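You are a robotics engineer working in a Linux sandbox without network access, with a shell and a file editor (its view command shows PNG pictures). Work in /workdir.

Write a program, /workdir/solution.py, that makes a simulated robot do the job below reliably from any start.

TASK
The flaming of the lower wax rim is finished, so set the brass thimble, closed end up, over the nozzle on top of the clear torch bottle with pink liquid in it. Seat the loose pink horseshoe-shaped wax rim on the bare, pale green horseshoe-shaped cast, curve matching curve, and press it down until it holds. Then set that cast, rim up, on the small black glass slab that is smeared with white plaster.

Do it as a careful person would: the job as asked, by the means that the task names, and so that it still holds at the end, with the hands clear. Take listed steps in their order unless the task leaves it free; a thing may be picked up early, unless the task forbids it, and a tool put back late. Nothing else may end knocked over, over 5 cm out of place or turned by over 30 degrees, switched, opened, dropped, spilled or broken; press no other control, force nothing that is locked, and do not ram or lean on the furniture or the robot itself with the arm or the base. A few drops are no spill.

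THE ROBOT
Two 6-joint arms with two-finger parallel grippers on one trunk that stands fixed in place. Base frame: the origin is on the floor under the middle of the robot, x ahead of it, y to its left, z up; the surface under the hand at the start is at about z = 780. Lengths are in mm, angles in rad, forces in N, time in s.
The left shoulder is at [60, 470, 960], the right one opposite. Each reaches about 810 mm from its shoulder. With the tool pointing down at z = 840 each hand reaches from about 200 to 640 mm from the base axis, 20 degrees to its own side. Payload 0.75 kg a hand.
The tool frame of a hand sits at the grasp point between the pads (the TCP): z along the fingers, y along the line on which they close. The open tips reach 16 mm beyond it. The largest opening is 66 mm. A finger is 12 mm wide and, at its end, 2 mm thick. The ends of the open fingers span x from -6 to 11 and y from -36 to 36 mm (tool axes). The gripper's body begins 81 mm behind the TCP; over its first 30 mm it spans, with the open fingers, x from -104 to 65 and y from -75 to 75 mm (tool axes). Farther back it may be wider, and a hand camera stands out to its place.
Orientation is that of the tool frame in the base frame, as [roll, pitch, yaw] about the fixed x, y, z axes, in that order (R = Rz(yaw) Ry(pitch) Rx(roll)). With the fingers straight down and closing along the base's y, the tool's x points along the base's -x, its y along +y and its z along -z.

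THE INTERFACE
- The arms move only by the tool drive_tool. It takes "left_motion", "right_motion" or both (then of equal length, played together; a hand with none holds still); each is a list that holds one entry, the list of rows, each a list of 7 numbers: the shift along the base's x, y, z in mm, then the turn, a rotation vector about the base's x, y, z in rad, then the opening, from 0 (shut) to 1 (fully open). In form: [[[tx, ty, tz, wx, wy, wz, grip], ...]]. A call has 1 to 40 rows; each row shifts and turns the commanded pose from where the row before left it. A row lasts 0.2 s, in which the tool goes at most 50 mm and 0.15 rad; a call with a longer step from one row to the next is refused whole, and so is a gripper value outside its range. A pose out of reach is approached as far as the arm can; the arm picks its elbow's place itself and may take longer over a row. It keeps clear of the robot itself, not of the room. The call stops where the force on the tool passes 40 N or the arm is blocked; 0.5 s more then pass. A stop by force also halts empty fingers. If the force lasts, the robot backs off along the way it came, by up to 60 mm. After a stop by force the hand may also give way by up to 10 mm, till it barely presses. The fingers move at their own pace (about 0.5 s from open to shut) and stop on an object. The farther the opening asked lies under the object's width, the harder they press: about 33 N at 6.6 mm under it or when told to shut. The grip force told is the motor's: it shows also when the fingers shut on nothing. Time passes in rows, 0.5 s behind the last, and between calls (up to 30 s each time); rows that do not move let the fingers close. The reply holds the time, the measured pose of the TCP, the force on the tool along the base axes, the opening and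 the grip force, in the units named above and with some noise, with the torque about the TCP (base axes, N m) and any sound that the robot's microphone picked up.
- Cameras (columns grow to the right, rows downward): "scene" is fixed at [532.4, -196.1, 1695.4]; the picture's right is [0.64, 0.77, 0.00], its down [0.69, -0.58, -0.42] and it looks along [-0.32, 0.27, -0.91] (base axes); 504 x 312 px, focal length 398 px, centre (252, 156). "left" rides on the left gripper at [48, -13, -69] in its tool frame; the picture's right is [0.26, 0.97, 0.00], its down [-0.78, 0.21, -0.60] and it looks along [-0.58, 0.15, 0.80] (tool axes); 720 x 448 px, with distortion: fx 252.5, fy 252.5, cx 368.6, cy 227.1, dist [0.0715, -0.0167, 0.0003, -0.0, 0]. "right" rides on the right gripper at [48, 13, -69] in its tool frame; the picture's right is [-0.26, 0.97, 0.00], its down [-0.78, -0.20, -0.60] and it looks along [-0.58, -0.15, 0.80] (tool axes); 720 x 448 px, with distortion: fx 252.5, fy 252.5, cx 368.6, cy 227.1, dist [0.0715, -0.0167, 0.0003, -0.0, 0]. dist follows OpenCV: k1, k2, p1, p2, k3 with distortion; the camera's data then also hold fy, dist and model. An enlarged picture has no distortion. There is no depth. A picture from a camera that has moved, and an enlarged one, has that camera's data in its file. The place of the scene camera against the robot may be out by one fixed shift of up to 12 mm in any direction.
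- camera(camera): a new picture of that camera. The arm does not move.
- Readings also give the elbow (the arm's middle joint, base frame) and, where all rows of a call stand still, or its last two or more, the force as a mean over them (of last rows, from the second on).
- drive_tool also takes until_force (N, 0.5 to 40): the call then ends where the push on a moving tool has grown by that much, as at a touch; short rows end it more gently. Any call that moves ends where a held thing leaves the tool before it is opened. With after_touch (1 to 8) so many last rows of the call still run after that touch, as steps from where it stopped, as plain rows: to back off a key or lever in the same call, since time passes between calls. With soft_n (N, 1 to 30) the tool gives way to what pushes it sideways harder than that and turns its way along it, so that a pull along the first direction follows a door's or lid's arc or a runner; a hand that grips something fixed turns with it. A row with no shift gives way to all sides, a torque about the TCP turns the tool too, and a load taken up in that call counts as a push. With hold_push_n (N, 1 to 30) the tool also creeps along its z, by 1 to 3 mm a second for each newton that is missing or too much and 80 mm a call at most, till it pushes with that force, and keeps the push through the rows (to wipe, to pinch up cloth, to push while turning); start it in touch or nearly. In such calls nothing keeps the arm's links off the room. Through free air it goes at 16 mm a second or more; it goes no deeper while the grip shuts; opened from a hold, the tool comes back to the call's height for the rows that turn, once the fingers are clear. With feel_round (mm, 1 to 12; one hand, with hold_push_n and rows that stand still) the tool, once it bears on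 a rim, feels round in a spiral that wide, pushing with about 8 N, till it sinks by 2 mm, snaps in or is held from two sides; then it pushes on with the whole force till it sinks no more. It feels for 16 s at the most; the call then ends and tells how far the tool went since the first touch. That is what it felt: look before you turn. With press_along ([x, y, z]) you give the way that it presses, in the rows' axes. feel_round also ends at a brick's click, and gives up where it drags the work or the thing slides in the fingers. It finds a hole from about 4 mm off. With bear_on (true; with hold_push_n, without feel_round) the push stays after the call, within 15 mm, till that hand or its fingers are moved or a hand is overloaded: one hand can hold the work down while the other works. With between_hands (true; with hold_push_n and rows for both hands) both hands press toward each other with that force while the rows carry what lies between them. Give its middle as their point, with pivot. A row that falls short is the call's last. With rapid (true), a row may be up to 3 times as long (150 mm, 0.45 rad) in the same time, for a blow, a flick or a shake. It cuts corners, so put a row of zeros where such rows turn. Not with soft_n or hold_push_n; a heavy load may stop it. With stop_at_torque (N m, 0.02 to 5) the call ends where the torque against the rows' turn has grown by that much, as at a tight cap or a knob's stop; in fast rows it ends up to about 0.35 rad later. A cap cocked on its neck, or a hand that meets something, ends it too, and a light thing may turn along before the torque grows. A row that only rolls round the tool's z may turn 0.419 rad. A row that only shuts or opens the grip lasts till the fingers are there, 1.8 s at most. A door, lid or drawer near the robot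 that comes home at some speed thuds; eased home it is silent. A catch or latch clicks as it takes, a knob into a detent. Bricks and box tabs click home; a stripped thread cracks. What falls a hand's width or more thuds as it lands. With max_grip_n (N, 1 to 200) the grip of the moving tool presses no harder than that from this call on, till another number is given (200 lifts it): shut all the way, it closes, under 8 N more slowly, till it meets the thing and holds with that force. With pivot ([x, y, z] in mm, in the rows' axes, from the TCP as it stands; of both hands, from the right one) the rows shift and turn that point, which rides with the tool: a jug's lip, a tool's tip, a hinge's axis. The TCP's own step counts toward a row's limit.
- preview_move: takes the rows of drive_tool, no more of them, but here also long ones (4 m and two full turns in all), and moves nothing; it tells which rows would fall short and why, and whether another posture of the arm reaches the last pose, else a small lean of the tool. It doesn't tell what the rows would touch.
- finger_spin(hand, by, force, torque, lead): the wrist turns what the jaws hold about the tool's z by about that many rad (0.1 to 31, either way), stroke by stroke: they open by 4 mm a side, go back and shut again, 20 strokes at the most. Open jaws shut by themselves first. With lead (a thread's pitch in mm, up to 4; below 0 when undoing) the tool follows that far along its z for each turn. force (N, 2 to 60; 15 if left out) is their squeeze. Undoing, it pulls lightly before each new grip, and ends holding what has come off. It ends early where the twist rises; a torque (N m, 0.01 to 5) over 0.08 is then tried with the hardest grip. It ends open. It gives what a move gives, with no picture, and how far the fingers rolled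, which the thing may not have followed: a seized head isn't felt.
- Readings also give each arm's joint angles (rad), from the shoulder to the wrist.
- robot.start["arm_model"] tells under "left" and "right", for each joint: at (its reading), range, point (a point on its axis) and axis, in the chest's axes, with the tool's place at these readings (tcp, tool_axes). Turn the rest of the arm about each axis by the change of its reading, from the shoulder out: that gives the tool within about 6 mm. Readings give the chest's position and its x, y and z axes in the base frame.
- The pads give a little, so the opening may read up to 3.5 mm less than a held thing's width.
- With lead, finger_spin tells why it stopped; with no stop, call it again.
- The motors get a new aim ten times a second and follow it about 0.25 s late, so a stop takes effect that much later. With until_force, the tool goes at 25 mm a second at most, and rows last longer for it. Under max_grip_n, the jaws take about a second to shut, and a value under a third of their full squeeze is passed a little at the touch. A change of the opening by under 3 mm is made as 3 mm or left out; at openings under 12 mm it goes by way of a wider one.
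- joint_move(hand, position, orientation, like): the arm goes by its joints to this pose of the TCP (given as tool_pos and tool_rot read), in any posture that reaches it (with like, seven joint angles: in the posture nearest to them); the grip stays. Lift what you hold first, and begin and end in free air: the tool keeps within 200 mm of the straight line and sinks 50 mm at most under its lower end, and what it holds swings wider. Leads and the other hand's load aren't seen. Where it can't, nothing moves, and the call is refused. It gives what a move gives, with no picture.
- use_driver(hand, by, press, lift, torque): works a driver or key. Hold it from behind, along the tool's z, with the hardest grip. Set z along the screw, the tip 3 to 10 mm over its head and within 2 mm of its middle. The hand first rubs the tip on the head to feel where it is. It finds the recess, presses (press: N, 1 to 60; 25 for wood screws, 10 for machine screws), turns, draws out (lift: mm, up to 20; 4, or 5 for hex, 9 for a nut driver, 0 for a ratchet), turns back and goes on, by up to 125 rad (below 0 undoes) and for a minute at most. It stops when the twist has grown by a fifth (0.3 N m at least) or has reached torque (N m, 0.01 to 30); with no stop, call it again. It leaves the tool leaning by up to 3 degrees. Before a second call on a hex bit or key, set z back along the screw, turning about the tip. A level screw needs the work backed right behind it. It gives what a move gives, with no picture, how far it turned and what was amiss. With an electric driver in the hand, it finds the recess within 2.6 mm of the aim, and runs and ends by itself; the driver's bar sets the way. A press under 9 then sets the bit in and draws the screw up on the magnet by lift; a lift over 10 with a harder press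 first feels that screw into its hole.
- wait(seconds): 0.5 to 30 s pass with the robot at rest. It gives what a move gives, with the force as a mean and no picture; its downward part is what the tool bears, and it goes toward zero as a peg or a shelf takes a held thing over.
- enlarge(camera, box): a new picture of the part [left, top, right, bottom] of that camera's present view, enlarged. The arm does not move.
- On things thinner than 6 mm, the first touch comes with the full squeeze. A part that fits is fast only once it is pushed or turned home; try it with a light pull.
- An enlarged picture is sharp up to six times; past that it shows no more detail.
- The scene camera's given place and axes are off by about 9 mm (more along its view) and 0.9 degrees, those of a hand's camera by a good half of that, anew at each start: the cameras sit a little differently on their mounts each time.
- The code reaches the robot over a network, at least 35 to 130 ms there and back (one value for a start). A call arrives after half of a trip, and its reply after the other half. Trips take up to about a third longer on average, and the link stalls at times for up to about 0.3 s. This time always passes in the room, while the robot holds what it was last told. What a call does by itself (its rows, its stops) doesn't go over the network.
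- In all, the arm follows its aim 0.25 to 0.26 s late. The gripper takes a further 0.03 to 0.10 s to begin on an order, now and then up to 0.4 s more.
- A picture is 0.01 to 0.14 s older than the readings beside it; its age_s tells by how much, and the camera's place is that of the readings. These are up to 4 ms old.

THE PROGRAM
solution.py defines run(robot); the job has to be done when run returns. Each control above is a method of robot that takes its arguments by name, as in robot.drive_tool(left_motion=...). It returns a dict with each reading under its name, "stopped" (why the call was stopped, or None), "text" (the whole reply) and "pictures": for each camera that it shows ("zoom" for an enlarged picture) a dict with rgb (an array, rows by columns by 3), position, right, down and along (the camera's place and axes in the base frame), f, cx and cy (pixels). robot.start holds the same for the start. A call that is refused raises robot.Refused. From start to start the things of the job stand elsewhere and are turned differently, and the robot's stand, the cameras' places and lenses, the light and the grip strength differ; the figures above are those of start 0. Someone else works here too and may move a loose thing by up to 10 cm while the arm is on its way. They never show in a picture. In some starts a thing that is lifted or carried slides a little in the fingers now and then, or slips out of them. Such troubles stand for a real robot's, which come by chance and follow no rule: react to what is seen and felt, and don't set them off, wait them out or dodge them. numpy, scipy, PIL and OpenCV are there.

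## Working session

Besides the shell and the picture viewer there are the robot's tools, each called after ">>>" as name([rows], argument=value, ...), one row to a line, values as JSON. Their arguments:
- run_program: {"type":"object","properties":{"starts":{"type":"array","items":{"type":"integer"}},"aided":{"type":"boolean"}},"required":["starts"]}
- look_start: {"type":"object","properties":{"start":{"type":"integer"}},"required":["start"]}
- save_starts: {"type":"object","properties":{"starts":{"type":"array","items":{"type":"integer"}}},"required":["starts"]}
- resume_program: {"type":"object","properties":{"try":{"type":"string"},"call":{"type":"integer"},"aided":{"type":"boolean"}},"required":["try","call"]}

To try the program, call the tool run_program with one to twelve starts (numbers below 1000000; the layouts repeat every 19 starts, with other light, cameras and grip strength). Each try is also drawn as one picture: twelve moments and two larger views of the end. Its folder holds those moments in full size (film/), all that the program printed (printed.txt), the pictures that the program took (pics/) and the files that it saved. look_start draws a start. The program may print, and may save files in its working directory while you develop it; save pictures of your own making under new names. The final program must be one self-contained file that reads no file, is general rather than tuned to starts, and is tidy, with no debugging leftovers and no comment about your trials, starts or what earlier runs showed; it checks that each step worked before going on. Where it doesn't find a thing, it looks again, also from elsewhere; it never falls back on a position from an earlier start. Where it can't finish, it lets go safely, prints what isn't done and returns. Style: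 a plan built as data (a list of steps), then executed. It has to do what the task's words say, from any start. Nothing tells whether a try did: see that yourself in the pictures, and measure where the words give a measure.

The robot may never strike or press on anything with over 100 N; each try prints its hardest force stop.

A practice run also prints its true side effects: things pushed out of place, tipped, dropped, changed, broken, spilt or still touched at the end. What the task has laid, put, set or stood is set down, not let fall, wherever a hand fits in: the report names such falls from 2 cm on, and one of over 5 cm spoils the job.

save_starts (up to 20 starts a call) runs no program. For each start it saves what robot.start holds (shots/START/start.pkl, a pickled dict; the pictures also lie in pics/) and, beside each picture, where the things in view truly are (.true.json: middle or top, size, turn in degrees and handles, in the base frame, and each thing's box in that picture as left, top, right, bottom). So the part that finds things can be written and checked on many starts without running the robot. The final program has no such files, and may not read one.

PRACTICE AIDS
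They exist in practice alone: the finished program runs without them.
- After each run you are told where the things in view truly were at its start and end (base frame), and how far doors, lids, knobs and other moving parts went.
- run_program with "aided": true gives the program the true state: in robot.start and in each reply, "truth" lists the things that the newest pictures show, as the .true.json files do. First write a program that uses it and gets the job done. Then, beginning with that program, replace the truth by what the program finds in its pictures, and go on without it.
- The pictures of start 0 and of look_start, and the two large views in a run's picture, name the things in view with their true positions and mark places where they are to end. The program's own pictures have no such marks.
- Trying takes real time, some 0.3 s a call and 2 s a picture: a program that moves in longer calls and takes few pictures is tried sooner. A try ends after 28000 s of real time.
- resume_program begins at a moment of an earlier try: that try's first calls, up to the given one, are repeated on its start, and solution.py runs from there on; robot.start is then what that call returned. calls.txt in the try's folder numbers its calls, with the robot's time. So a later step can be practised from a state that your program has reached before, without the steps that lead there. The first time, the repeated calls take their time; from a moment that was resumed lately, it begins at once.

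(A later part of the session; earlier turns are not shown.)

```bash
cd /workdir; cat src/e_models.py src/f_survey.py
```

```text
# ------------------------------------------------------------------ what the things look like

def lathe(profile, sides=32):
    """Rings of a turned shape from its (radius, height) pairs."""
    angles = np.linspace(0, 2 * math.pi, sides, endpoint=False)
    return np.array([np.column_stack([r * np.cos(angles), r * np.sin(angles), np.full(sides, z)]) for r, z in profile])


def horseshoe(curve, stations, section, widths=1.0, heights=1.0):
    """Rings of a section (outward, up) swept along an arch that opens toward y."""
    s, section = np.asarray(stations), np.asarray(section, float)
    x1, x3, y0, y2, y4 = curve
    middle = np.column_stack([x1 * s + x3 * s ** 3, y0 + y2 * s ** 2 + y4 * s ** 4, 0 * s])
    outward = unit(np.column_stack([2 * y2 * s + 4 * y4 * s ** 3, -x1 - 3 * x3 * s ** 2, 0 * s]))
    return middle[:, None] + outward[:, None] * (widths * section[:, 0])[..., None] + UP * (heights * section[:, 1])[..., None]


def stroke(x0, y0, x1, y1, radius):
    """Rings of a smear on the slab."""
    return lathe([(radius, 5.0)] * 2, 8) + np.array([[(x0, y0, 0)], [(x1, y1, 0)]])


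def fingers(width):
    """The two fingers at an opening, pointing down, the camera toward -x."""
    tip = np.array([(1.7, -0.2, -16.4), (-8.6, -0.1, -16.4), (-8.0, 1.4, -16.4), (4.5, 1.6, -16.4)])
    higher = np.array([(12.0, 2.5, 14.0), (-17.0, 3.7, 14.0), (-14.4, 13.5, 14.0), (19.7, 15.2, 14.0)])
    finger = tip + np.linspace(0, 2, 7)[:, None, None] * (higher - tip) + [0, width / 2, 0]
    return Model([Part(Solid(finger, finger * [1, -1, 1]), black)], black, -10.0, 0.4, None)


def brass(red, green, blue):
    return 0.9 * (red + green) - 1.8 * blue - 4.0 * np.maximum(red - green - 0.24, 0)


def cream(red, green, blue):
    return 1.5 * (red + green) - 2.6 * blue


def pink(red, green, blue):
    """Capped, so that the rim's see-through edge counts as much as its wax."""
    return np.minimum(1.9 * red - 1.5 * green, 0.9)


def mint(red, green, blue):
    return 3.0 * green - 2.2 * red


def blush(red, green, blue):
    return 3.0 * red - 1.6 * green


def white(red, green, blue):
    return 1.5 * np.minimum(red, blue)


def black(red, green, blue):
    return 0.2 - 0.5 * (red + green)


# A part's tone is about 1 on it and 0 on the bench. Parts are listed from the top down.
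# The cue is the tone by which a thing is sought, the level the height at which it is matched, the slack how far
# its outline may be off the model, and the turn step the angle between the headings tried (none for a round thing).
Part = namedtuple("Part", "solid tone")
Model = namedtuple("Model", "parts cue level slack turn_step cup", defaults=[None])

# A cup's outline is the same either way round. This is its own frame, mouth at the origin, in the model's frame,
# and the model and the turn that hold if its ends prove to be the other way round.
Cup = namedtuple("Cup", "frame reverse turn")

THIMBLE = Model([Part(Solid(lathe([(14.45, 0), (14.45, 33.2), (13.7, 34)])), brass)], brass, 22.0, 0.3, None,
                Cup(np.eye(4), "upturned thimble", math.pi / 2))

TORCH = Model([Part(Solid(lathe([(8.2, 132), (7.9, 135.4), (4.3, 137), (4.3, 148), (3.2, 151), (2.2, 152.7)])), black),
               Part(Solid(lathe([(16.7, 116), (16.05, 130), (15, 131.8)])), cream),
               Part(Solid(lathe([(24, 0), (26.7, 4.4), (27.1, 35), (27.2, 65), (27, 89), (23.3, 104), (15, 112)])), blush)],
              blush, 115.0, 0.4, None)

RIM_CURVE = (31.31, -7.61, -17.05, 49.56, -7.08)
RIM_STATIONS = np.linspace(-1, 1, 21)
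RIM_WAX = [(9.55, 1.2), (5.0, 14.2), (5.2, 18.4), (3.8, 20.6), (-3.8, 20.9), (-6.0, 19.2), (-6.85, 14.3), (-6.2, 5.0)]
RIM_SADDLE = [(9.55, 1.0), (6.05, 5.4), (3.0, 6.9), (-2.5, 6.95), (-6.9, 5.85), (-10.2, 0.0)]
RIM = Model([Part(Solid(horseshoe(RIM_CURVE, 0.94 * RIM_STATIONS, RIM_WAX),
                        horseshoe(RIM_CURVE, RIM_STATIONS, RIM_SADDLE, 1.0, 1 + 0.48 * RIM_STATIONS[:, None] ** 2)), pink)],
            pink, 12.0, 0.3, 12)

CAST_CURVE = (29.01, -5.16, -20.19, 34.97, 9.06)
CAST_BASE = np.array([(8.3, -0.3), (11.1, 4.5), (12.9, 9.0), (11.9, 11.2), (5.15, 14.8),
                      (-5.2, 14.7), (-11.2, 12.0), (-12.5, 9.0), (-10.9, 4.0), (-8.4, 0.0)])
CAST_RIDGE = [(6.1, 15.0), (6.5, 16.8), (1.8, 20.7), (-1.9, 21.0), (-5.0, 18.8), (-6.0, 15.0)]
CAST_WIDTHS = np.where(CAST_BASE[:, :1] > 0,
                       [52, 94, 101, 101, 107, 97, 98, 94, 98, 94, 103, 108, 110, 99, 97, 96, 103, 106, 100, 98, 98, 102, 98, 85, 45],
                       [54, 88, 94, 99, 96, 98, 100, 105, 109, 106, 100, 101, 100, 100, 100, 105, 108, 103, 103, 93, 93, 95, 100, 89, 52]).T / 100
CAST = Model([Part(Solid(horseshoe(CAST_CURVE, np.r_[-1.1, -1.03, RIM_STATIONS, 1.03, 1.1], CAST_BASE, CAST_WIDTHS,
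                                   np.r_[0.71, np.ones(23), 0.71][:, None]),
                         horseshoe(CAST_CURVE, 0.95 * RIM_STATIONS, CAST_RIDGE)), mint)], mint, 11.0, 0.35, 12)

SLAB_SIZE = np.array([125.0, 95.0, 5.0])
LUMP_RING = np.array([(-23, -8, 0), (-19, 8, 0), (-7, 14, 0), (12, 13, 0), (24, 1, 0), (10, -12, 0), (-6, -14, 0), (-20, -11, 0)])
LUMP = np.array([LUMP_RING + (34, 25, 5), LUMP_RING + (34, 25, 8), 0.7 * LUMP_RING + (34, 25, 14)])
SMEARS = [(-48, -44, -41, -46, 2.3), (-47, -4, -34, -12, 3), (-46, 1, -33, 3.5, 2.3), (-52.5, 22.5, -48, 24, 2.8),
          (-44, 26, -44, 34.5, 2.2), (-42, 30, -35.5, 30, 2.7), (-32, 16.5, -26, 10.5, 2.8), (-20.5, 42, -16, 43, 4.3),
          (-1, 13, 6, 15, 3.7), (4, -33.5, 1, -29, 2.2), (3, -11, 16, -9, 3.3), (19.5, -19, 28, 2, 4),
          (14.5, -44.5, 22, -45, 3.5), (33, -42, 38, -41, 2.8), (47, -29, 42, -21, 2.7), (42, -21, 44, -15, 2.5),
          (51, -8, 55, -7, 3.2)]
SLAB = Model([Part(Solid(LUMP), white), Part(Solid(*[stroke(*smear) for smear in SMEARS]), white)], white, 6.0, 1.0, 5)

BENCH = Model([], None, 0.0, 0.0, None)


def moved(model, pose):
    return model._replace(parts=[Part(Solid(*[apply(pose, tube) for tube in part.solid.tubes]), part.tone) for part in model.parts])


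def tumbled(model, cup, **changes):
    """The model of a cup that lies otherwise than upright."""
    return moved(model, cup.frame)._replace(cup=cup, **changes)


def joined(top, seat, bottom):
    """The model of one thing sitting fast on another, in the frame of the lower one."""
    return bottom._replace(parts=moved(top, seat).parts + bottom.parts, level=bottom.level + seat[2, 3] / 2,
                           cue=lambda *colours: np.maximum(top.cue(*colours), bottom.cue(*colours)))


def all_points(model):
    return np.vstack([part.solid.points for part in model.parts])


def bulk(model):
    """Points about 7 mm apart all over a model."""
    rings = [part.solid.points[piece].reshape(2, -1, 3) for part in model.parts for piece in part.solid.pieces]
    points = np.vstack([np.zeros((0, 3))] + [np.linspace(low, high, 6).reshape(-1, 3) for low, high in rings])
    return points[np.unique(np.round(points / 7), axis=0, return_index=True)[1]]


# ------------------------------------------------------------------ finding a model in a picture

def likeness(picture, tone):
    return np.clip(tone(*picture.colours), -0.3, 1.2)


def patches(picture, hidden, model, plane, allowed, count):
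    """The places on a plane where the model's colour stands out most, in the camera's frame."""
    chart = Chart(plane, 480.0, 3.0)
    points = chart.points()
    pixels = picture.project(points)
    seen = sample(1 - hidden, pixels, cv2.BORDER_CONSTANT) * (points[..., 2] > 20)
    colour = sample(likeness(picture, model.cue), pixels)
    near, far = (cv2.GaussianBlur(colour * seen, (0, 0), size) / (cv2.GaussianBlur(seen.astype(np.float32), (0, 0), size) + 0.1)
                 for size in (4.0, 14.0))
    strength = (near - far) * allowed(points)
    peaks = (strength == cv2.dilate(strength, np.ones((17, 17), np.uint8))) & (strength > 0.08)
    return points[peaks][np.argsort(-strength[peaks])[:count]]


def match(picture, hidden, model, trials, reach):
    """Slides trial poses over the picture; gives the best contrast between inside and surround, and its pose."""
    plane = trials[0] @ frame(UP * model.level)
    radius = np.abs(Chart(plane, 0, 1.0).project(np.vstack([apply(trial, all_points(model)) for trial in trials]))).max()
    step = min(radius, 90.0) / 40
    near = Chart(plane, min(radius, 90.0) + 8, step)
    wide = Chart(plane, near.half * step + reach, step)
    pixels = picture.project(wide.points())
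    seen = sample(1 - hidden, pixels, cv2.BORDER_CONSTANT).astype(np.float32)
    colours = [sample(likeness(picture, part.tone), pixels) * seen for part in model.parts]

    def mean(colour, region):
        region = (region / max(region.sum(), 1)).astype(np.float32)
        share = cv2.matchTemplate(seen, region, cv2.TM_CCORR)
        return cv2.matchTemplate(colour, region, cv2.TM_CCORR) / np.maximum(share, 0.02), np.clip(share / 0.5, 0, 1)

    best = (-1.0, trials[0])
    for trial in trials:
        covered, contrast = near.blank(), 0.0
        for part, colour in zip(model.parts, colours):
            above = covered.copy()
            part.solid.cover(near, trial, covered)
            inside = covered - above
            surround = cv2.dilate(inside, np.ones((9, 9), np.uint8)) * (1 - covered)
            (own, share), (other, around) = mean(colour, inside), mean(colour, surround)
            contrast = contrast + (own - other) * np.minimum(share, around) / len(model.parts)
        _, score, _, place = cv2.minMaxLoc(contrast)
        if score > best[0]:
            shift = np.r_[np.array(place) - (wide.half - near.half), 0] * step
            best = (score, frame(plane[:3, :3] @ shift) @ trial)
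    return best


def wrong_way_round(picture, pose):
    """Whether the thimble's near end is even where it should show a lip round a shaded hollow, or the reverse."""
    mouth_is_near = inverse(pose)[2, 3] < 17
    rings = lathe([(radius, 0 if mouth_is_near else 34) for radius in (3, 5, 7, 9, 11, 13.2, 13.8)])
    light = sample(picture.colours[0], picture.project(apply(pose, rings)))
    unevenness = np.ptp(np.percentile(light[:5], (10, 90))) + np.median(light[5:].max(0) - light[4])
    LOG("ends", mouth_is_near, unevenness)
    return (unevenness > 0.54) != mouth_is_near


# A pose in the camera's frame, the weighted equations (root @ step = pull) that the edges give for a step
# from it, the share of the visible outline that lies on edges, and the length of that outline.
Fit = namedtuple("Fit", "pose root pull agreement length")


def trace(picture, hidden, model, pose, guess, spread, reaches=(5.0, 3.5, 2.0, 1.2, 1.2)):
    """Draws the model's outline onto the picture's edges, held toward a guess with the given covariance."""
    tones = [part.tone(*picture.colours) for part in model.parts]
    firmness, step = np.linalg.inv(spread), np.zeros(6)
    for reach in reaches:
        pose = pose @ small(step)
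        covered, rows = hidden.copy(), [np.zeros((0, 11))]
        for part, tone in zip(model.parts, tones):
            points, normals, lengths = part.solid.outline(picture, pose, covered)
            if len(points):
                seen = apply(pose, points)
                scale = seen[:, 2] / picture.focal[0]
                span = int(np.clip(max(reach, 3 * model.slack) / np.median(scale), 3, 40))
                offsets, falls = find_edges(tone, picture.project(seen), normals, span)
                push = np.column_stack([normals, -(normals * seen[:, :2]).sum(1) / seen[:, 2]]) @ pose[:3, :3]
                rows.append(np.column_stack([push, np.cross(points, push), np.ones(len(points)), offsets * scale,
                                             np.maximum(model.slack, 0.5 * scale), lengths, falls > 0.12]))
        rows = np.vstack(rows)
        slopes, (misses, slack, lengths, sharp) = rows[:, :7], rows[:, 7:].T
        weights = sharp * lengths / 12 / slack ** 2 / (1 + (misses / np.maximum(1.3 * slack, 0.3 * reach)) ** 2)
        normal, right = slopes.T @ (slopes * weights[:, None]), slopes.T @ (weights * misses)
        # Blur makes an outline a little wider or narrower all round; that amount is solved for and dropped.
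        swell = normal[:6, 6] / (normal[6, 6] + (np.mean(slack) if len(rows) else 1.0) ** -2)
        normal, right = normal[:6, :6] - np.outer(swell, normal[6, :6]), right[:6] - swell * right[6]
        step = np.linalg.solve(normal + firmness, right + firmness @ difference(inverse(pose) @ guess))
    root = np.linalg.cholesky(normal + 1e-6 * np.eye(6)).T
    agreement = (sharp * lengths * (np.abs(misses) < 2.5 * slack)).sum() / max(lengths.sum(), 1.0)
    return Fit(pose, root, np.linalg.solve(root.T, right), agreement, lengths.sum())


# ------------------------------------------------------------------ where things and hands truly are

class Unknown:
    """A pose known only roughly: a first guess, and how far off that may be along and about the given axes."""

    def __init__(self, guess, spread, axes=np.eye(4)):
        self.guess = self.pose = guess
        self.spread = twists(axes) * spread

    def miss(self):
        return difference(inverse(self.guess) @ self.pose)

    def nudge(self, step):
        self.pose = self.pose @ small(step)

    def after(self, pose):
        pose = pose @ self.pose
        return pose, {self: twists(pose)}


class JointErrors:
    """How far an arm's joints stand from their readings."""

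    spread = np.diag([0.015, 0.011, 0.016, 0.04, 0.033, 0.045])

    def __init__(self):
        self.angles = np.zeros(6)

    def miss(self):
        return self.angles

    def nudge(self, step):
        self.angles = self.angles + step


class Posture(namedtuple("Posture", "kinematics errors joints")):
    """An arm at given joint readings."""

    def after(self, _):
        joints = self.joints + self.errors.angles
        return self.kinematics.forward(joints), {self.errors: self.kinematics.twists(joints)}


def follow_chain(chain):
    """The pose at the end of a chain of postures and unknowns, and how each unknown moves it."""
    pose, effects = np.eye(4), {}
    for link in chain:
        pose, effect = link.after(pose)
        effects.update(effect)
    return pose, effects


def relation(camera, thing):
    """The pose of one chain's end as seen from another's, and how each unknown changes it."""
    (eye, moves_eye), (pose, moves_thing) = follow_chain(camera), follow_chain(thing)
    into = twists(inverse(pose))
    effects = {unknown: into @ (moves_thing.get(unknown, 0) - moves_eye.get(unknown, 0)) for unknown in {**moves_eye, **moves_thing}}
    return inverse(eye) @ pose, effects


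class Survey:
    """Finds the unknowns that agree best with all the outlines fitted so far."""

    def __init__(self):
        self.sightings, self.slots, self.covariance = [], {}, np.zeros((0, 0))

    def indices(self, unknowns):
        return np.array([self.slots[unknown] + k for unknown in unknowns for k in range(6)], int)

    def expect(self, camera, thing):
        """The pose in which a camera should see a thing, and its covariance."""
        pose, effects = relation(camera, thing)
        known = [unknown for unknown in effects if unknown in self.slots]
        slopes, at = np.hstack([np.zeros((6, 0))] + [effects[unknown] for unknown in known]), self.indices(known)
        fresh = [effect @ unknown.spread for unknown, effect in effects.items() if unknown not in self.slots]
        return pose, slopes @ self.covariance[np.ix_(at, at)] @ slopes.T + sum(part @ part.T for part in fresh) + 1e-8 * np.eye(6)

    def surprise(self, camera, thing, fit):
        """How many standard deviations a fit lies from what was expected."""
        pose, spread = self.expect(camera, thing)
        miss = fit.pull - fit.root @ difference(inverse(fit.pose) @ pose)
        return math.sqrt(miss @ np.linalg.solve(np.eye(6) + fit.root @ spread @ fit.root.T, miss))

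    def add(self, camera, thing, fit):
        self.sightings.append((camera, thing, fit))
        for unknown in relation(camera, thing)[1]:
            self.slots.setdefault(unknown, 6 * len(self.slots))
        for _ in range(4):
            if self.improve() < 0.3:
                break

    def improve(self):
        """One least-squares step, in which sightings that disagree count for less; gives its size."""
        normal = block_diag(*[np.linalg.inv(unknown.spread @ unknown.spread.T) for unknown in self.slots])
        right = -normal @ np.concatenate([unknown.miss() for unknown in self.slots])
        for number, (camera, thing, fit) in enumerate(self.sightings, 1):
            pose, effects = relation(camera, thing)
            slopes, at = fit.root @ np.hstack(list(effects.values())), self.indices(effects)
            miss = fit.pull - fit.root @ difference(inverse(fit.pose) @ pose)
            weight = 1.0 if number == len(self.sightings) else 1 / (1 + miss @ miss / 36)
            normal[np.ix_(at, at)] += weight * slopes.T @ slopes
            right[at] += weight * slopes.T @ miss
        self.covariance = np.linalg.inv(normal)
        step = self.covariance @ right
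        for unknown, slot in self.slots.items():
            unknown.nudge(step[slot:slot + 6])
        return np.abs(step.reshape(-1, 6) * [1, 1, 1, 50, 50, 50]).max()
```

```bash
cd /workdir; cat src/g_hand.py src/h_bench.py
```

```text
# ------------------------------------------------------------------ driving a hand

# How far a pose may be off: mm along, then rad about, its axes.
STANCE = (0.5, 0.5, 0.4, 0.003, 0.003, 0.002)
MOUNT = (2.8, 3.3, 6.2, 0.006, 0.006, 0.007)
SCENE_MOUNT = (6.0, 6.0, 11.0, 0.011, 0.011, 0.013)
FINGER_FIT = (0.3, 0.3, 0.3, 0.004, 0.004, 0.004)
RESTING = (100.0, 100.0, 0.3, 0.004, 0.004, 1.0)
FALLEN = (100.0, 100.0, 5.0, 0.12, 0.12, 1.0)
GRIPPED = (3.0, 0.8, 3.0, 0.03, 0.15, 0.05)
SET_DOWN = (4.0, 4.0, 3.0, 0.08, 0.08, 0.1)
JOINED = (0.7, 0.7, 0.7, 0.015, 0.015, 0.02)


class Trouble(Exception):
    """Something went otherwise than planned; its weight tells how much patience that takes."""

    def __init__(self, message, weight=1):
        super().__init__(message)
        self.weight = weight


class Ear:
    """Remembers the last sound of a push fit: a snap as it goes home, a pop as it comes apart."""

    def __init__(self):
        self.last = None

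    def listen(self, reply):
        heard = " ".join(line for line in reply["text"].splitlines() if line.startswith("heard"))
        self.last = [self.last, *re.findall("snap|pop", heard)][-1]


class Hand:
    """One arm: where it truly is, and how to drive it through the dead band that friction gives each joint."""

    DEAD_BAND = np.array([0.003, 0.017, 0.0085, 0.002, 0.0045, 0.0035])
    SAG = np.array([0.003, -0.004, 0.0, -0.004, -0.016, 0.002])
    STIFFNESS = np.array([150.0, 170.0, 170.0, 50.0, 50.0, 50.0]) * 1000
    MAX_SHIFT, MAX_TURN, MAX_ROWS = 45.0, 0.14, 40

    def __init__(self, robot, side, ear):
        self.robot, self.side, self.ear, self.sign = robot, side, ear, 1 if side == "left" else -1
        self.kinematics = Kinematics(robot.start["arm_model"][side], np.array(robot.start["chest position"]))
        self.read(robot.start)
        self.aim, self.bias, self.sense = self.told.copy(), np.zeros(6), np.zeros(6)
        if tilt_of(self.told @ DOWNWARD) < 0.03:
            self.aim[:3, :3], self.bias = pointing(yaw_of(self.told @ DOWNWARD)), -self.SAG
        self.band, self.grip, self.opening, self.load = self.DEAD_BAND.copy(), 1.0, FULL_OPENING, None
        self.errors, self.stance, self.stance_joints = JointErrors(), Unknown(np.eye(4), STANCE), self.joints

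    def read(self, reply):
        self.reply = reply
        rotation = Rotation.from_euler("xyz", reply[self.side + "_tool_rot"]).as_matrix()
        self.told = frame(reply[self.side + "_tool_pos"], rotation)
        self.width, self.squeeze = reply[self.side + "_grip_width"], reply[self.side + "_finger_force"]
        coarse = np.array(reply[self.side + "_joint angles"])[Kinematics.JOINTS]
        fine = self.kinematics.solve(self.told)
        self.joints = fine if fine is not None and np.abs(fine - coarse).max() < 0.006 else coarse

    def chain(self):
        return [Posture(self.kinematics, self.errors, self.joints), self.stance]

    @property
    def pose(self):
        return follow_chain(self.chain())[0]

    def pose_at(self, joints):
        return self.kinematics.forward(joints + self.errors.angles) @ self.stance.pose

    def joints_for(self, pose):
        joints = self.kinematics.solve(pose @ inverse(self.stance.pose))
        return None if joints is None else joints - self.errors.angles

    def new_stance(self):
        """Allows for a small error of its own in each posture from which a picture is taken."""
        if np.abs(self.joints - self.stance_joints).max() > 0.001:
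            self.stance, self.stance_joints = Unknown(np.eye(4), STANCE), self.joints

    def send(self, commands, **options):
        """Plays commanded joint angles, one set to a row; tells whether the arm went through them all."""
        rows, last = [], self.aim
        for aim in map(self.kinematics.forward, commands):
            shift, spin = aim[:3, 3] - last[:3, 3], turn_vector(aim[:3, :3] @ last[:3, :3].T)
            count = int(max(np.linalg.norm(shift) / self.MAX_SHIFT, np.linalg.norm(spin) / self.MAX_TURN)) + 1
            rows += [[float(v) for v in np.r_[shift / count, spin / count, self.grip]]] * count
            last = aim
        for first in range(0, len(rows), self.MAX_ROWS):
            self.read(self.robot.drive_tool(**{self.side + "_motion": [rows[first:first + self.MAX_ROWS]]}, **options))
            self.ear.listen(self.reply)
            if self.reply["stopped"] or "out of reach" in self.reply["text"]:
                LOG("STOP", self.reply["stopped"], self.told[:3, 3])
                self.aim, self.bias, self.sense = self.told, np.zeros(6), np.zeros(6)
                return False
        self.aim = last
        return True

    def follow(self, path, touching=False):
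        """Takes the joints through a path, and learns from where they end unless the hand may touch something."""
        start, commands = self.joints, []
        for last, joints in zip([start] + path, path):
            self.sense = np.where(np.abs(joints - last) > 0.0008, np.sign(joints - last), self.sense)
            commands.append(joints - self.bias + self.sense * self.band)
        if not self.send(commands):
            raise Trouble(self.reply["stopped"] or f"the {self.side} arm fell short")
        miss = self.joints - path[-1]
        LOG("follow", self.side, len(path), (self.joints - start) * 1000, miss * 1000, (self.told - self.kinematics.forward(path[-1]))[:3, 3])
        if not touching:
            far = np.abs(self.joints - start).max() > 0.25
            self.bias = self.bias + (1.0 if far else 0.45) * miss
            self.band = np.maximum(self.band - (0.0 if far else 0.06) * self.sense * miss, 0)

    def line(self, goal, stride):
        """Joint angles along the straight way to a pose."""
        start = self.pose
        shift, spin = goal[:3, 3] - start[:3, 3], turn_vector(goal[:3, :3] @ start[:3, :3].T)
        count = int(max(np.linalg.norm(shift) / stride, np.linalg.norm(spin) / 0.1)) + 1
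        path = [self.joints_for(frame(start[:3, 3] + shift * share, turn(spin * share) @ start[:3, :3]))
                for share in np.arange(1, count + 1) / count]
        if any(joints is None for joints in path):
            raise Trouble(f"the {self.side} arm cannot reach that far")
        return path

    def glide(self, goal, stride=10.0, touching=False):
        self.follow(self.line(goal, stride), touching)

    def swing(self, start, goal, stride=30.0):
        """Joint angles between two postures, easing in and out."""
        length = np.linalg.norm(self.kinematics.forward(goal)[:3, 3] - self.kinematics.forward(start)[:3, 3])
        count = int(1.4 * max(length / stride, np.abs(goal - start).max() / 0.13)) + 2
        return [start + (goal - start) * (1 - math.cos(math.pi * k / count)) / 2 for k in range(1, count + 1)]

    def lower(self, goal):
        """Comes down to a pose and aims a little past it, so that what the hand holds comes to rest."""
        self.glide(goal, 4.0, touching=True)
        LOG("touch", 0, (self.pose - goal)[:3, 3], self.reply[self.side + "_wrist_force"])
        self.send([self.line(raised(goal, -2.8), math.inf)[-1] - self.bias + self.sense * self.band] * 2)
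        LOG("touch", 3, (self.pose - goal)[:3, 3], self.reply[self.side + "_wrist_force"])

    def press(self, point, forces):
        """Bears straight down on a point with ever more of the forces until there is a snap, then eases off."""
        leverage = self.kinematics.twists(self.joints).T @ np.r_[-UP, np.cross(point, -UP)] / self.STIFFNESS
        rest, last, self.sense, before = self.joints - self.bias, 0.0, np.zeros(6), self.pose

        def ramp(start, end):
            return self.send([rest + force * leverage + self.band * np.tanh(2 * force * leverage / self.band)
                              for force in np.r_[np.linspace(start, end, 5)[1:], end]])

        for force in forces:
            if self.ear.last == "snap":
                break
            if not ramp(last, force):
                return
            last = force
            LOG("press", force, (self.pose - before)[:3, 3], self.reply[self.side + "_wrist_force"], self.width, self.squeeze)
        ramp(last, 0.0)

    def move_fingers(self, grip, force, done):
        """Moves the fingers while the arm rests."""
        self.grip, self.sense, rest = grip, np.zeros(6), self.joints - self.bias
        for _ in range(6):
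            self.send([rest] * 4, max_grip_n=force)
            if done():
                break

    def open(self, opening=None):
        """Opens the fingers so far, or as far as they were before they shut."""
        self.opening = opening or self.opening
        if abs(self.width - self.opening) > 3 or self.grip == 0:
            self.move_fingers(self.opening / FULL_OPENING, 200, lambda: abs(self.width - self.opening) < 3)

    def shut(self, width, force):
        """Shuts the fingers with a force on something of about that width."""
        self.load = (width, force)
        self.move_fingers(0.0, force, lambda: self.squeeze > 0.6 * force or self.width < 0.6 * width)

    def holding(self):
        """Whether the shut fingers have their load; if they have gone slack on it, they are shut again first."""
        width, force = self.load
        if self.squeeze < 0.3 * force and self.width > 0.6 * width:
            self.shut(width, force)
        return self.squeeze > 0.3 * force and 0.6 * width < self.width < width + 8


# ------------------------------------------------------------------ keeping track of the bench

class Thing:
    """Something with a model, which lies on the bench or rides on a hand or on another thing."""

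    def __init__(self, name, model):
        self.name, self.model, self.bulk = name, model, bulk(model)
        self.bearer, self.place, self.play, self.hints = None, None, RESTING, []

    def base(self):
        return self.bearer.chain() if self.bearer else []

    def chain(self):
        return self.base() + [self.place]

    @property
    def pose(self):
        return follow_chain(self.chain())[0]

    def rides_on(self, other):
        return self.bearer is other or isinstance(self.bearer, Thing) and self.bearer.rides_on(other)

    def fresh_place(self, relative):
        """A place on its bearer that is as yet unconfirmed; in a hand, it is the fingers that limit the play."""
        return Unknown(relative, self.play, inverse(relative) if isinstance(self.bearer, Hand) else np.eye(4))

    def assume(self, pose, bearer=None, play=RESTING):
        """Takes it to be at a pose from now on, give or take the play."""
        self.bearer, self.play = bearer, play
        self.place = self.fresh_place(inverse(follow_chain(self.base())[0]) @ pose)


class Camera:
    """One of the robot's cameras, fixed in the room or riding on a hand."""

    def __init__(self, robot, name, hand=None):
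        self.robot, self.name, self.hand = robot, name, hand
        data = robot.start["pictures"][name]
        self.lens, told = Picture(data), told_place(data)
        self.mount = Unknown(inverse(hand.told) @ told, MOUNT) if hand else Unknown(told, SCENE_MOUNT)
        self.fingers = Unknown(DOWNWARD, FINGER_FIT)
        bench = Chart(inverse(told) @ frame((380, 0, TABLE)), 400, 8).points()[:, 35:66].reshape(-1, 3)
        pixels = self.lens.project(bench)
        pixels = pixels[self.lens.shows(pixels, self.blocked(self.lens, 8.0))]
        self.grey = np.exp([np.median(sample(colour, pixels[None])) for colour in self.lens.colours])

    def chain(self):
        return (self.hand.chain() if self.hand else []) + [self.mount]

    def blocked(self, picture, margin):
        """Mask of the pixels that the fingers hide, with a margin in mm."""
        mask = picture.blank()
        if self.hand:
            fingers(self.hand.width).parts[0].solid.cover(picture, inverse(self.mount.pose) @ self.fingers.pose, mask)
        return grown(mask, margin * picture.focal[0] / 100)

    def shot(self, data):
        if self.hand:
            self.hand.new_stance()
        return Shot(self, self.chain(), Picture(data, self.grey))

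    def wide(self):
        return self.shot(self.robot.camera(camera=self.name)["pictures"][self.name])

    def close_up(self, things, margin):
        """An enlarged picture of some things with a margin in mm; a wide one if they are out of view."""
        points = np.vstack([apply(relation(self.chain(), thing.chain())[0], thing.bulk) for thing in things])
        pixels, margin = self.lens.project(points), margin * self.lens.focal[0] / max(np.median(points[:, 2]), 50.0)
        low, high = np.maximum(pixels.min(0) - margin, 0), np.minimum(pixels.max(0) + margin, self.lens.size)
        if (high - low).min() < 16:
            return self.wide()
        return self.shot(self.robot.enlarge(camera=self.name, box=[int(v) for v in (*low, *high)])["pictures"]["zoom"])


Shot = namedtuple("Shot", "camera chain picture")
Find = namedtuple("Find", "merit contrast place fit")


def grown(mask, pixels):
    return cv2.dilate(mask, np.ones((2 * int(pixels) + 3,) * 2, np.uint8))


def on_bench(points, margin):
    return np.abs(points[..., 0] - 410) < 230 - margin


def distance(pose, thing):
    """How far the middle of a thing is from the camera in whose frame its pose is given."""
    return np.linalg.norm(apply(pose, UP * thing.model.level))


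class Bench:
    """Finds the things in pictures and keeps their places up to date."""

    FAIR, GOOD, SURE = 0.45, 0.68, 0.85

    def __init__(self, things):
        self.things, self.survey = things, Survey()

    def calibrate(self, shot):
        """Finds how a hand's camera sits from the fingers in its picture."""
        camera, model = shot.camera, fingers(shot.camera.hand.width)
        guess, spread = self.survey.expect([camera.mount], [camera.fingers])
        trials = [frame(UP * depth) @ guess for depth in (0, -3, 3, -6, 6, -9, 9, -12, 12, -16, 16)]
        _, pose = match(shot.picture, shot.picture.blank(), model, trials, 18.0)
        fit = trace(shot.picture, shot.picture.blank(), model, pose, guess, spread)
        LOG('fingers', camera.name, fit.agreement, fit.length, self.survey.surprise([camera.mount], [camera.fingers], fit))
        if fit.agreement > 0.5:
            self.survey.add([camera.mount], [camera.fingers], fit)
        return fit.agreement > 0.5

    @staticmethod
    def hidden(camera, eye, picture, thing, poses):
        """Mask of what hides a thing: the fingers and what stands higher, or level with it and nearer.

        The poses of the things are in the frame of the camera, whose own pose is the eye.
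        """
        mask = picture.blank()
        for other, pose in poses.items():
            higher = eye[2, :3] @ (pose - poses[thing])[:3, 3]
            if pose[2, 3] > 0 and (higher > 3 or higher > -3 and distance(pose, other) < distance(poses[thing], thing)):
                for part in other.model.parts:
                    part.solid.cover(picture, pose, mask)
        return grown(mask, picture.focal[0] / 150) | camera.blocked(picture, 1.2)

    def in_view(self, camera, tool, thing):
        """The length of a thing's outline that a hand's camera would see from a tool pose."""
        eyes = [pose @ camera.mount.pose for pose in (tool, camera.hand.pose)]
        poses = {other: inverse(eyes[other.rides_on(camera.hand)]) @ other.pose for other in self.things if other.place}
        mask = self.hidden(camera, eyes[0], camera.lens, thing, poses)
        return sum(part.solid.outline(camera.lens, poses[thing], mask)[2].sum() for part in thing.model.parts)

    def examine(self, shot, thing, place, turns=(), reach=0.0):
        """Fits a thing at a place, or within reach of it in the best of some turns."""
        guess, spread = self.survey.expect(shot.chain, thing.base() + [place])
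        if guess[2, 3] < 20 or inverse(guess)[2, 3] < thing.model.level + 10:
            return Find(0.0, 0.0, place, None)
        poses = {other: relation(shot.chain, other.chain())[0] for other in self.things if other.place}
        eye, contrast, pose = follow_chain(shot.chain)[0], 0.0, guess
        hidden = self.hidden(shot.camera, eye, shot.picture, thing, {**poses, thing: guess})
        if reach:
            contrast, pose = match(shot.picture, hidden, thing.model, [guess @ frame(rotation=turn(by)) for by in turns], reach)
        if reach and thing.bearer is None:
            found = eye @ pose
            place = thing.fresh_place(upright(*found[:2, 3], place.guess[2, 3], yaw_of(found)))
            guess, spread = self.survey.expect(shot.chain, [place])
        fit = trace(shot.picture, hidden, thing.model, pose, guess, spread)
        LOG('examine', shot, hidden, thing, fit, contrast)
        return Find(fit.agreement * min(fit.length / 45, 1.0), contrast, place, fit)

    def spot(self, shot, thing, reach=15.0, least=FAIR, may_have_moved=True):
        """Looks for a thing about where it was, and takes a good find into the survey."""
        place = thing.fresh_place(thing.place.pose)
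        find = self.examine(shot, thing, place)
        if find.merit < self.SURE:
            axis = thing.place.pose[1, :3] if isinstance(thing.bearer, Hand) else UP * bool(thing.model.turn_step)
            turns = np.outer((0, -0.1, 0.1, -0.2, 0.2, -0.32, 0.32) if axis.any() else (0,), axis)
            find = max(find, self.examine(shot, thing, place, turns, reach), key=lambda each: each.merit)
        if find.merit < least:
            LOG('reject', thing, shot, find)
            return False
        surprise = self.survey.surprise(shot.chain, thing.chain(), find.fit)
        if surprise > 5:
            if not may_have_moved or find.merit < self.GOOD:
                LOG('reject', thing, shot, find)
                return False
            thing.place = find.place
        self.survey.add(shot.chain, thing.chain(), find.fit)
        LOG('accept', thing, shot, find, surprise)
        return True

    def scan(self, shot, thing, hints):
        """How well a picture shows a thing at the likeliest places on the bench, and at some hinted ones."""
        eye, model = follow_chain(shot.chain)[0], thing.model
        turns = [UP * math.radians(angle) for angle in range(0, 360, model.turn_step or 360)]
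        plane = inverse(eye) @ frame((400, 0, TABLE + min(model.level, 40)))
        places = patches(shot.picture, shot.camera.blocked(shot.picture, 1.2), model, plane,
                         lambda points: on_bench(apply(eye, points), 0.0), 4)
        poses = [upright(x, y, TABLE) for x, y, _ in apply(eye, places)] + [*thing.hints, *hints]
        finds = [self.examine(shot, thing, thing.fresh_place(pose), turns, 55.0 if model is SLAB else 25.0) for pose in poses]
        return [find for find in finds if on_bench(find.place.pose[:3, 3], 25.0)]

    def forget(self, thing):
        """Gives up the place of a thing and of what rides on it or on a hand, but for a hint where to look again."""
        lost = {other: other.pose for other in self.things if other.place and (other is thing or other.rides_on(thing))}
        for other, pose in lost.items():
            other.hints = [upright(*pose[:2, 3], TABLE)]
            other.bearer, other.place, other.play = None, None, FALLEN if other.bearer else other.play

    def search(self, shots, things, hints):
        """Looks all over some pictures for any of the things; a find counts once an enlarged picture bears it out."""
        finds = [(min(find.contrast, 0.6) * find.merit ** 2, find, shot, thing)
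                 for thing in things for shot in shots for find in self.scan(shot, thing, hints)]
        for score, find, shot, thing in sorted(finds, key=lambda entry: -entry[0])[:3 * len(things)]:
            thing.place = find.place
            LOG("candidate", thing.name, shot.camera.name, score, find.merit, find.place.pose[:2, 3])
            if score > 0.13 and self.spot(shot.camera.close_up([thing], 20.0), thing, least=self.GOOD):
                for other in shots:
                    if other is not shot:
                        self.spot(other, thing, 45.0, may_have_moved=False)
                return True
            thing.place = None
        return False
```

```bash
cd /workdir; cat src/i_room.py src/k_plan.py; cat dev/hook.py
```

```text
# ------------------------------------------------------------------ keeping clear of things

class Room:
    """What one hand, with whatever it holds, has to keep clear of."""

    # Boxes in the tool frame: the gripper's body, wrist, drive and camera, and a finger from its inner face outward.
    GRIPPER = np.array([[(-28, -76, -110), (28, 76, -62)], [(-36, -36, -230), (36, 36, -110)],
                        [(-110, -30, -132), (-30, 30, -81)], [(28, -25, -90), (67, 25, -58)]], float)
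    FINGER = np.array([[(-10, 0, 0), (13, 9, 16)], [(-21, 0, -20), (19, 18, 0)], [(-30, 0, -62), (28, 30, -20)]], float)
    CORNERS = np.array([[(k >> axis) & 1 for axis in range(3)] for k in range(8)])
    STAND = np.array([(x, y, z, 8.0) for x, z in ((165, 852), (165, 810), (130, 852)) for y in range(-590, 591, 30)])
    FOREARM = 45.0

    def __init__(self, hand, width, things, other_hands=()):
        self.hand = hand
        finger = self.FINGER + [0, width / 2, 0]
        boxes, balls = [self.GRIPPER, finger, finger * [1, -1, 1]], [self.STAND, *map(self.balls_round, other_hands)]
        for thing in things:
            if thing.rides_on(hand):
                points = apply(inverse(hand.pose) @ thing.pose, thing.bulk)
                boxes.append([(points.min(0), points.max(0))])
            elif thing.place:
                balls.append(np.column_stack([apply(thing.pose, thing.bulk), np.full(len(thing.bulk), 2.0)]))
        boxes, self.balls = np.sort(np.vstack(boxes), axis=1), np.vstack(balls)
        self.low, self.high = boxes[:, 0], boxes[:, 1]
        self.corners = np.where(self.CORNERS[:, None], self.high, self.low)

    @staticmethod
    def forearm(hand, joints):
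        link = hand.kinematics.chain(joints)[2]
        return apply(link, [hand.kinematics.elbow, hand.kinematics.wrist])

    def balls_round(self, hand):
        along = [(0, 0, -20, 65), (-20, 0, -100, 100), (0, 0, -180, 55)]
        gripper = [(*apply(hand.pose, ball[:3]), ball[3]) for ball in along]
        return np.array(gripper + [(*point, 55) for point in np.linspace(*self.forearm(hand, hand.joints), 6)])

    def clearance(self, joints, at_work=False):
        """The least gap in a posture; at work, the fingers and their load may come down to the bench."""
        pose = self.hand.pose_at(joints)
        near = self.balls[np.linalg.norm(self.balls[:, :3] - apply(pose, UP * -90), axis=1) < self.balls[:, 3] + 210]
        points = apply(inverse(pose), near[:, :3])[:, None]
        gaps = np.linalg.norm(np.maximum(np.maximum(self.low - points, points - self.high), 0), axis=2) - near[:, 3:]
        elbow, wrist = self.forearm(self.hand, joints)
        share = np.clip((self.balls[:, :3] - elbow) @ (wrist - elbow) / self.hand.kinematics.links[1] ** 2, 0, 1)
        arm = np.linalg.norm(self.balls[:, :3] - elbow - np.outer(share, wrist - elbow), axis=1) - self.balls[:, 3]
        lowest = apply(pose, self.corners[:, :len(self.GRIPPER)] if at_work else self.corners)[..., 2].min()
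        return min(gaps.min(initial=100.0), arm.min() - self.FOREARM, lowest - TABLE)

    def strain(self, joints):
        """How awkward a posture is."""
        if joints is None or joints[2] < 0.55 or joints[4] < 0.22:
            return math.inf
        spare = np.minimum(joints - self.hand.kinematics.limits[:, 0], self.hand.kinematics.limits[:, 1] - joints)
        if spare.min() < 0.1:
            return math.inf
        return (6 * max(1.2 - joints[2], 0) ** 2 + 8 * max(0.65 - joints[4], 0) ** 2 + 0.4 * joints[3] ** 2
                + 0.03 * joints[5] ** 2 + 8 * (np.maximum(0.4 - spare, 0) ** 2).sum())

    def cost(self, pose, bound=math.inf, rise=0.0):
        """How awkward and how tight it is to work at a pose and at some height above it."""
        postures = [self.hand.joints_for(raised(pose, height)) for height in {0.0, rise}]
        strain = max(map(self.strain, postures))
        if strain >= bound:
            return math.inf
        gap = min(self.clearance(joints, at_work=True) for joints in postures)
        return strain + (max(35 - gap, 0) / 15) ** 2 if gap > 7 else math.inf

    def lifted(self, joints, height):
        """A posture that much higher: straight above if the arm reaches there, else swung up from the shoulder."""
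        above = self.hand.joints_for(raised(self.hand.pose_at(joints), height))
        return above if self.strain(above) < math.inf else joints - [0, height / 450, 0, 0, 0, 0]

    def route(self, goal):
        """The lowest way to a posture that keeps clear of everything."""
        hand, start = self.hand, self.hand.joints
        heights = [hand.pose_at(joints)[2, 3] for joints in (start, goal)]
        ends = [(hand.pose_at(joints)[:3, 3], self.clearance(joints)) for joints in (start, goal)]
        best = (-math.inf, None)
        for level in (0, *np.arange(min(heights) + 25, 1120, 25)):
            stops = [start] + [self.lifted(joints, level - height) for joints, height in zip((start, goal), heights) if level > height + 5] + [goal]
            spare = math.inf
            for joints in (joints for leg in zip(stops, stops[1:]) for joints in hand.swing(*leg, 20.0)):
                place = hand.pose_at(joints)[:3, 3]
                wanted = min(25.0, *(gap - 2 + 0.2 * np.linalg.norm((place - end)[:2]) for end, gap in ends))
                spare = min(spare, self.clearance(joints) - wanted)
                if spare < best[0]:
                    break
            if spare > best[0]:
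                best = (spare, stops)
            if spare >= 0:
                break
        LOG("route", hand.side, level, best[0], ends[0][1], ends[1][1])
        if best[0] < -12:
            raise Trouble(f"the {hand.side} hand has no free way")
        return [joints for leg in zip(best[1], best[1][1:]) for joints in hand.swing(*leg)]


# ------------------------------------------------------------------ the job

def seats_on_slab():
    """For each turn that has one, the best place at which the cast stands well inside the slab and off the lump."""
    (low, high), seats = (LUMP.min((0, 1))[:2], LUMP.max((0, 1))[:2]), []
    places = np.mgrid[-32:0:2, -18:12:2].reshape(2, -1).T
    for yaw in ALL_ROUND:
        points = apply(upright(0, 0, 0, yaw), all_points(CAST))
        spread = points[:, :2] + places[:, None]
        edge = (SLAB_SIZE[:2] / 2 - np.abs(spread[:, points[:, 2] < 1])).min((1, 2))
        gap = np.linalg.norm(spread - np.clip(spread, low, high), axis=2).min(1)
        margins = np.minimum(edge, gap)
        if margins.max() > 4.5:
            seats.append(upright(*places[margins.argmax()], SLAB_SIZE[2], yaw))
    return seats


RIM_SEAT = frame((-0.2, -3.0, 13.0))
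ON_ITS_SIDE = Cup(frame((-17.0, 0, 14.45), turn([0, math.pi / 2, 0])), "toppled thimble", math.pi)
ON_ITS_HEAD = Cup(frame((0, 0, 34.0), turn([0, math.pi, 0])), "thimble", 0.0)
MODELS = {"thimble": THIMBLE, "torch": TORCH, "rim": RIM, "cast": CAST, "slab": SLAB}
LATER_MODELS = {"cast with the rim": joined(RIM, RIM_SEAT, CAST),
                "toppled thimble": tumbled(THIMBLE, ON_ITS_SIDE, level=14.0, turn_step=15),
                "upturned thimble": tumbled(THIMBLE, ON_ITS_HEAD)}


def thimble_grips():
    """Leaning so that the camera sees its side; as a spare, with less opening and leaning either way."""
    grip = Grip([(UP * 15, heading) for heading in ALL_ROUND], (0.1, 0.0, 0.25, 0.4, 0.55, 0.7), FULL_OPENING, 29.0, 26)
    return [grip], [grip._replace(leans=(0.0, 0.3, 0.6, -0.3, -0.6), opening=46.0, drawback=2.0)]


def tipping(words, thing, height, half_length):
    """The step that takes the tumbled thimble aslant by its middle and tips it so far that it settles on its next face."""
    ways, short = [(UP * height, heading) for heading in (0.0, math.pi)], 0.25
    from_above = Grip(ways, (0.0, 0.3, -0.3, 0.6), 50.0, 29.0, 26)
    aslant = [from_above._replace(holds=ways[:1], leans=(-0.6, -0.52, -0.68)), from_above._replace(holds=ways[1:], leans=(0.72, 0.62, 0.82))]
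    middle = UP * (half_length * math.cos(short) + height * math.sin(short))
    tipped = frame(middle, turn([0, short - math.pi / 2, 0])) @ frame(UP * -height)
    return Step(words, thing, "bench", aslant, [from_above], [each @ tipped for each in ANY_TURN], spare_seats=ANY_TURN[2::4])


def rim_grips(seat):
    """Across both arms of a rim that lies in this seat; as a spare, by its wall. Softly, as wax cracks."""
    sides = (math.pi / 2, -math.pi / 2)
    wall = apply(seat, horseshoe(RIM_CURVE, (0.0, -0.75, 0.75), [(-1, 15.5), (0, 15.5)]))
    across = [(apply(seat, (0, 9, 15.0)), side) for side in sides]
    by_wall = [(middle, angle_about(UP, np.eye(3)[0], outer - middle) + side) for middle, outer in wall for side in sides]
    return ([Grip(across, (0.2, 0.05, -0.1, -0.25, -0.4, 0.35, 0.5, 0.6, 0.75), FULL_OPENING, 52.0, 13)],
            [Grip(by_wall, (0.0, 0.15, 0.3, -0.15, -0.3), 36.0, 12.0, 11, 2.0)])


def plan():
    return [
        Step("set the thimble over the torch's nozzle", "thimble", "torch", *thimble_grips(),
             [upright(0, 0, 128.5, yaw) for yaw in ALL_ROUND], (39, 20), 6.0,
             remedies=[tipping("lay the thimble on its side", "upturned thimble", 17.0, 14.45),
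                       tipping("stand the thimble up", "toppled thimble", 14.45, 17.0)]),
        Step("seat the rim on the cast and press it until it holds", "rim", "cast", *rim_grips(np.eye(4)),
             [RIM_SEAT], (22, 10), 5.0, whole="cast with the rim"),
        Step("set the cast on the slab", "cast with the rim", "slab", *rim_grips(RIM_SEAT),
             seats_on_slab(), (22, 12), 7.0),
    ]


def run(robot):
    steps, worker = plan(), Worker(robot, {**MODELS, **LATER_MODELS})
    worker.look_round(MODELS)
    if worker.persist(worker.advance, steps):
        worker.review(steps)
        if worker.persist(worker.advance, steps):
            return
    worker.persist(worker.wind_up, steps)
    for step in steps:
        if step.words not in worker.done:
            print("Not done:", step.words)


import pickle, time, os
np.set_printoptions(precision=1, suppress=True, linewidth=220)
DEV = dict(truth={}, n=0, last={}, file=None, calls=0)
TN = {'thimble': 'tall snuffing thimble', 'torch': 'alcohol torch', 'rim': 'lower wax rim', 'cast': 'lower jaw cast', 'slab': 'mixing slab', 'cast with the rim': 'lower jaw cast', 'toppled thimble': 'tall snuffing thimble', 'upturned thimble': 'tall snuffing thimble'}
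def fmt(x):
    if isinstance(x, (float, np.floating)): return f'{x:.2f}'
    return str(x)
def LOG(*a):
    if DEV['file'] is None: DEV['file'] = open('dev.txt', 'w', buffering=1)
    if a[0] == 'examine':
        _, shot, hidden, thing, fit, contrast = a; DEV['last'][id(fit)] = (hidden, contrast, fit); return
    if a[0] in ('accept', 'reject'):
        thing, shot, find = a[1:4]; DEV['n'] += 1; txt = ''
        if find.fit is not None:
            hidden, contrast, _ = DEV['last'][id(find.fit)]; p = shot.picture
            im = np.clip(np.exp(np.moveaxis(p.colours, 0, 2)) * shot.camera.grey - 8, 0, 255).astype('u1')[..., ::-1].copy(); cov = hidden.copy()
            for part in thing.model.parts:
                X, n, l = part.solid.outline(p, find.fit.pose, cov)
                if len(X):
                    for u in p.project(apply(find.fit.pose, X)): cv2.circle(im, tuple((u * 8).astype(int)), 9, (255, 0, 0) if a[0] == 'accept' else (0, 0, 255), -1, cv2.LINE_AA, 3)
            im[cv2.morphologyEx(hidden, cv2.MORPH_GRADIENT, np.ones((2, 2))) > 0] = (0, 200, 200)
            cv2.imwrite(f"v{DEV['n']:03d}_{thing.name}.jpg", im)
            txt = f'con {contrast:.2f} ag {find.fit.agreement:.2f} len {find.fit.length:.0f}'
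        if a[0] == 'accept':
            P = thing.pose; T = DEV['truth'].get(TN[thing.name]); mid = {'thimble': 17, 'torch': 63, 'rim': 10.4, 'cast': 10.5, 'slab': 2.5, 'cast with the rim': 10.5, 'toppled thimble': 14.45, 'upturned thimble': 17}[thing.name]
            txt += f" sur {fmt(a[4])} at {apply(P, UP * mid)} yaw {math.degrees(yaw_of(P)):.1f} tilt {math.degrees(tilt_of(P)):.1f}"
            if thing.bearer: txt += f" rel {difference(thing.place.pose @ (DOWNWARD if isinstance(thing.bearer, Hand) and 0 else np.eye(4)))[:3]} miss {thing.place.miss() * [1, 1, 1, 57, 57, 57]}"
            if T: txt += f" TRUE {T['centre']} {T.get('yaw')} {T.get('tilt')}"
        a = (a[0], f"v{DEV['n']:03d}", thing.name, shot.camera.name, f'merit {find.merit:.2f}', txt); DEV['last'] = dict(list(DEV['last'].items())[-30:])
    print(f"[{DEV['calls']}]", *map(fmt, a), file=DEV['file'])
class Rec:
    def __init__(s, r):
        s.r = r; s.start = r.start; s.Refused = r.Refused; s.log = [dict(f='start', rep=s.pack(r.start), k={})]; s.note(r.start)
    def note(s, rep):
        for t in rep.get('truth', []): DEV['truth'][t['name']] = t
    def pack(s, rep):
        return {**rep, 'pictures': {c: {**p, 'rgb': cv2.imencode('.png', p['rgb'])[1]} for c, p in rep['pictures'].items()}}
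    def __getattr__(s, n):
        def f(**k):
            rep = getattr(s.r, n)(**k); s.log.append(dict(f=n, k=k, rep=s.pack(rep))); s.note(rep); DEV['calls'] += 1
            if n == 'drive_tool':
                first = rep['text'].split('clock:')[0].strip(); extra = [l for l in rep['text'].split('\n') if 'sound' in l or 'heard' in l]
                if first or extra: LOG('TEXT', first, extra)
            return rep
        return f
    def save(s): pickle.dump(s.log, open('log.pkl', 'wb'))
plain_run = run
def run(robot):
    rb = Rec(robot)
    try: plain_run(rb)
    finally: rb.save()
```

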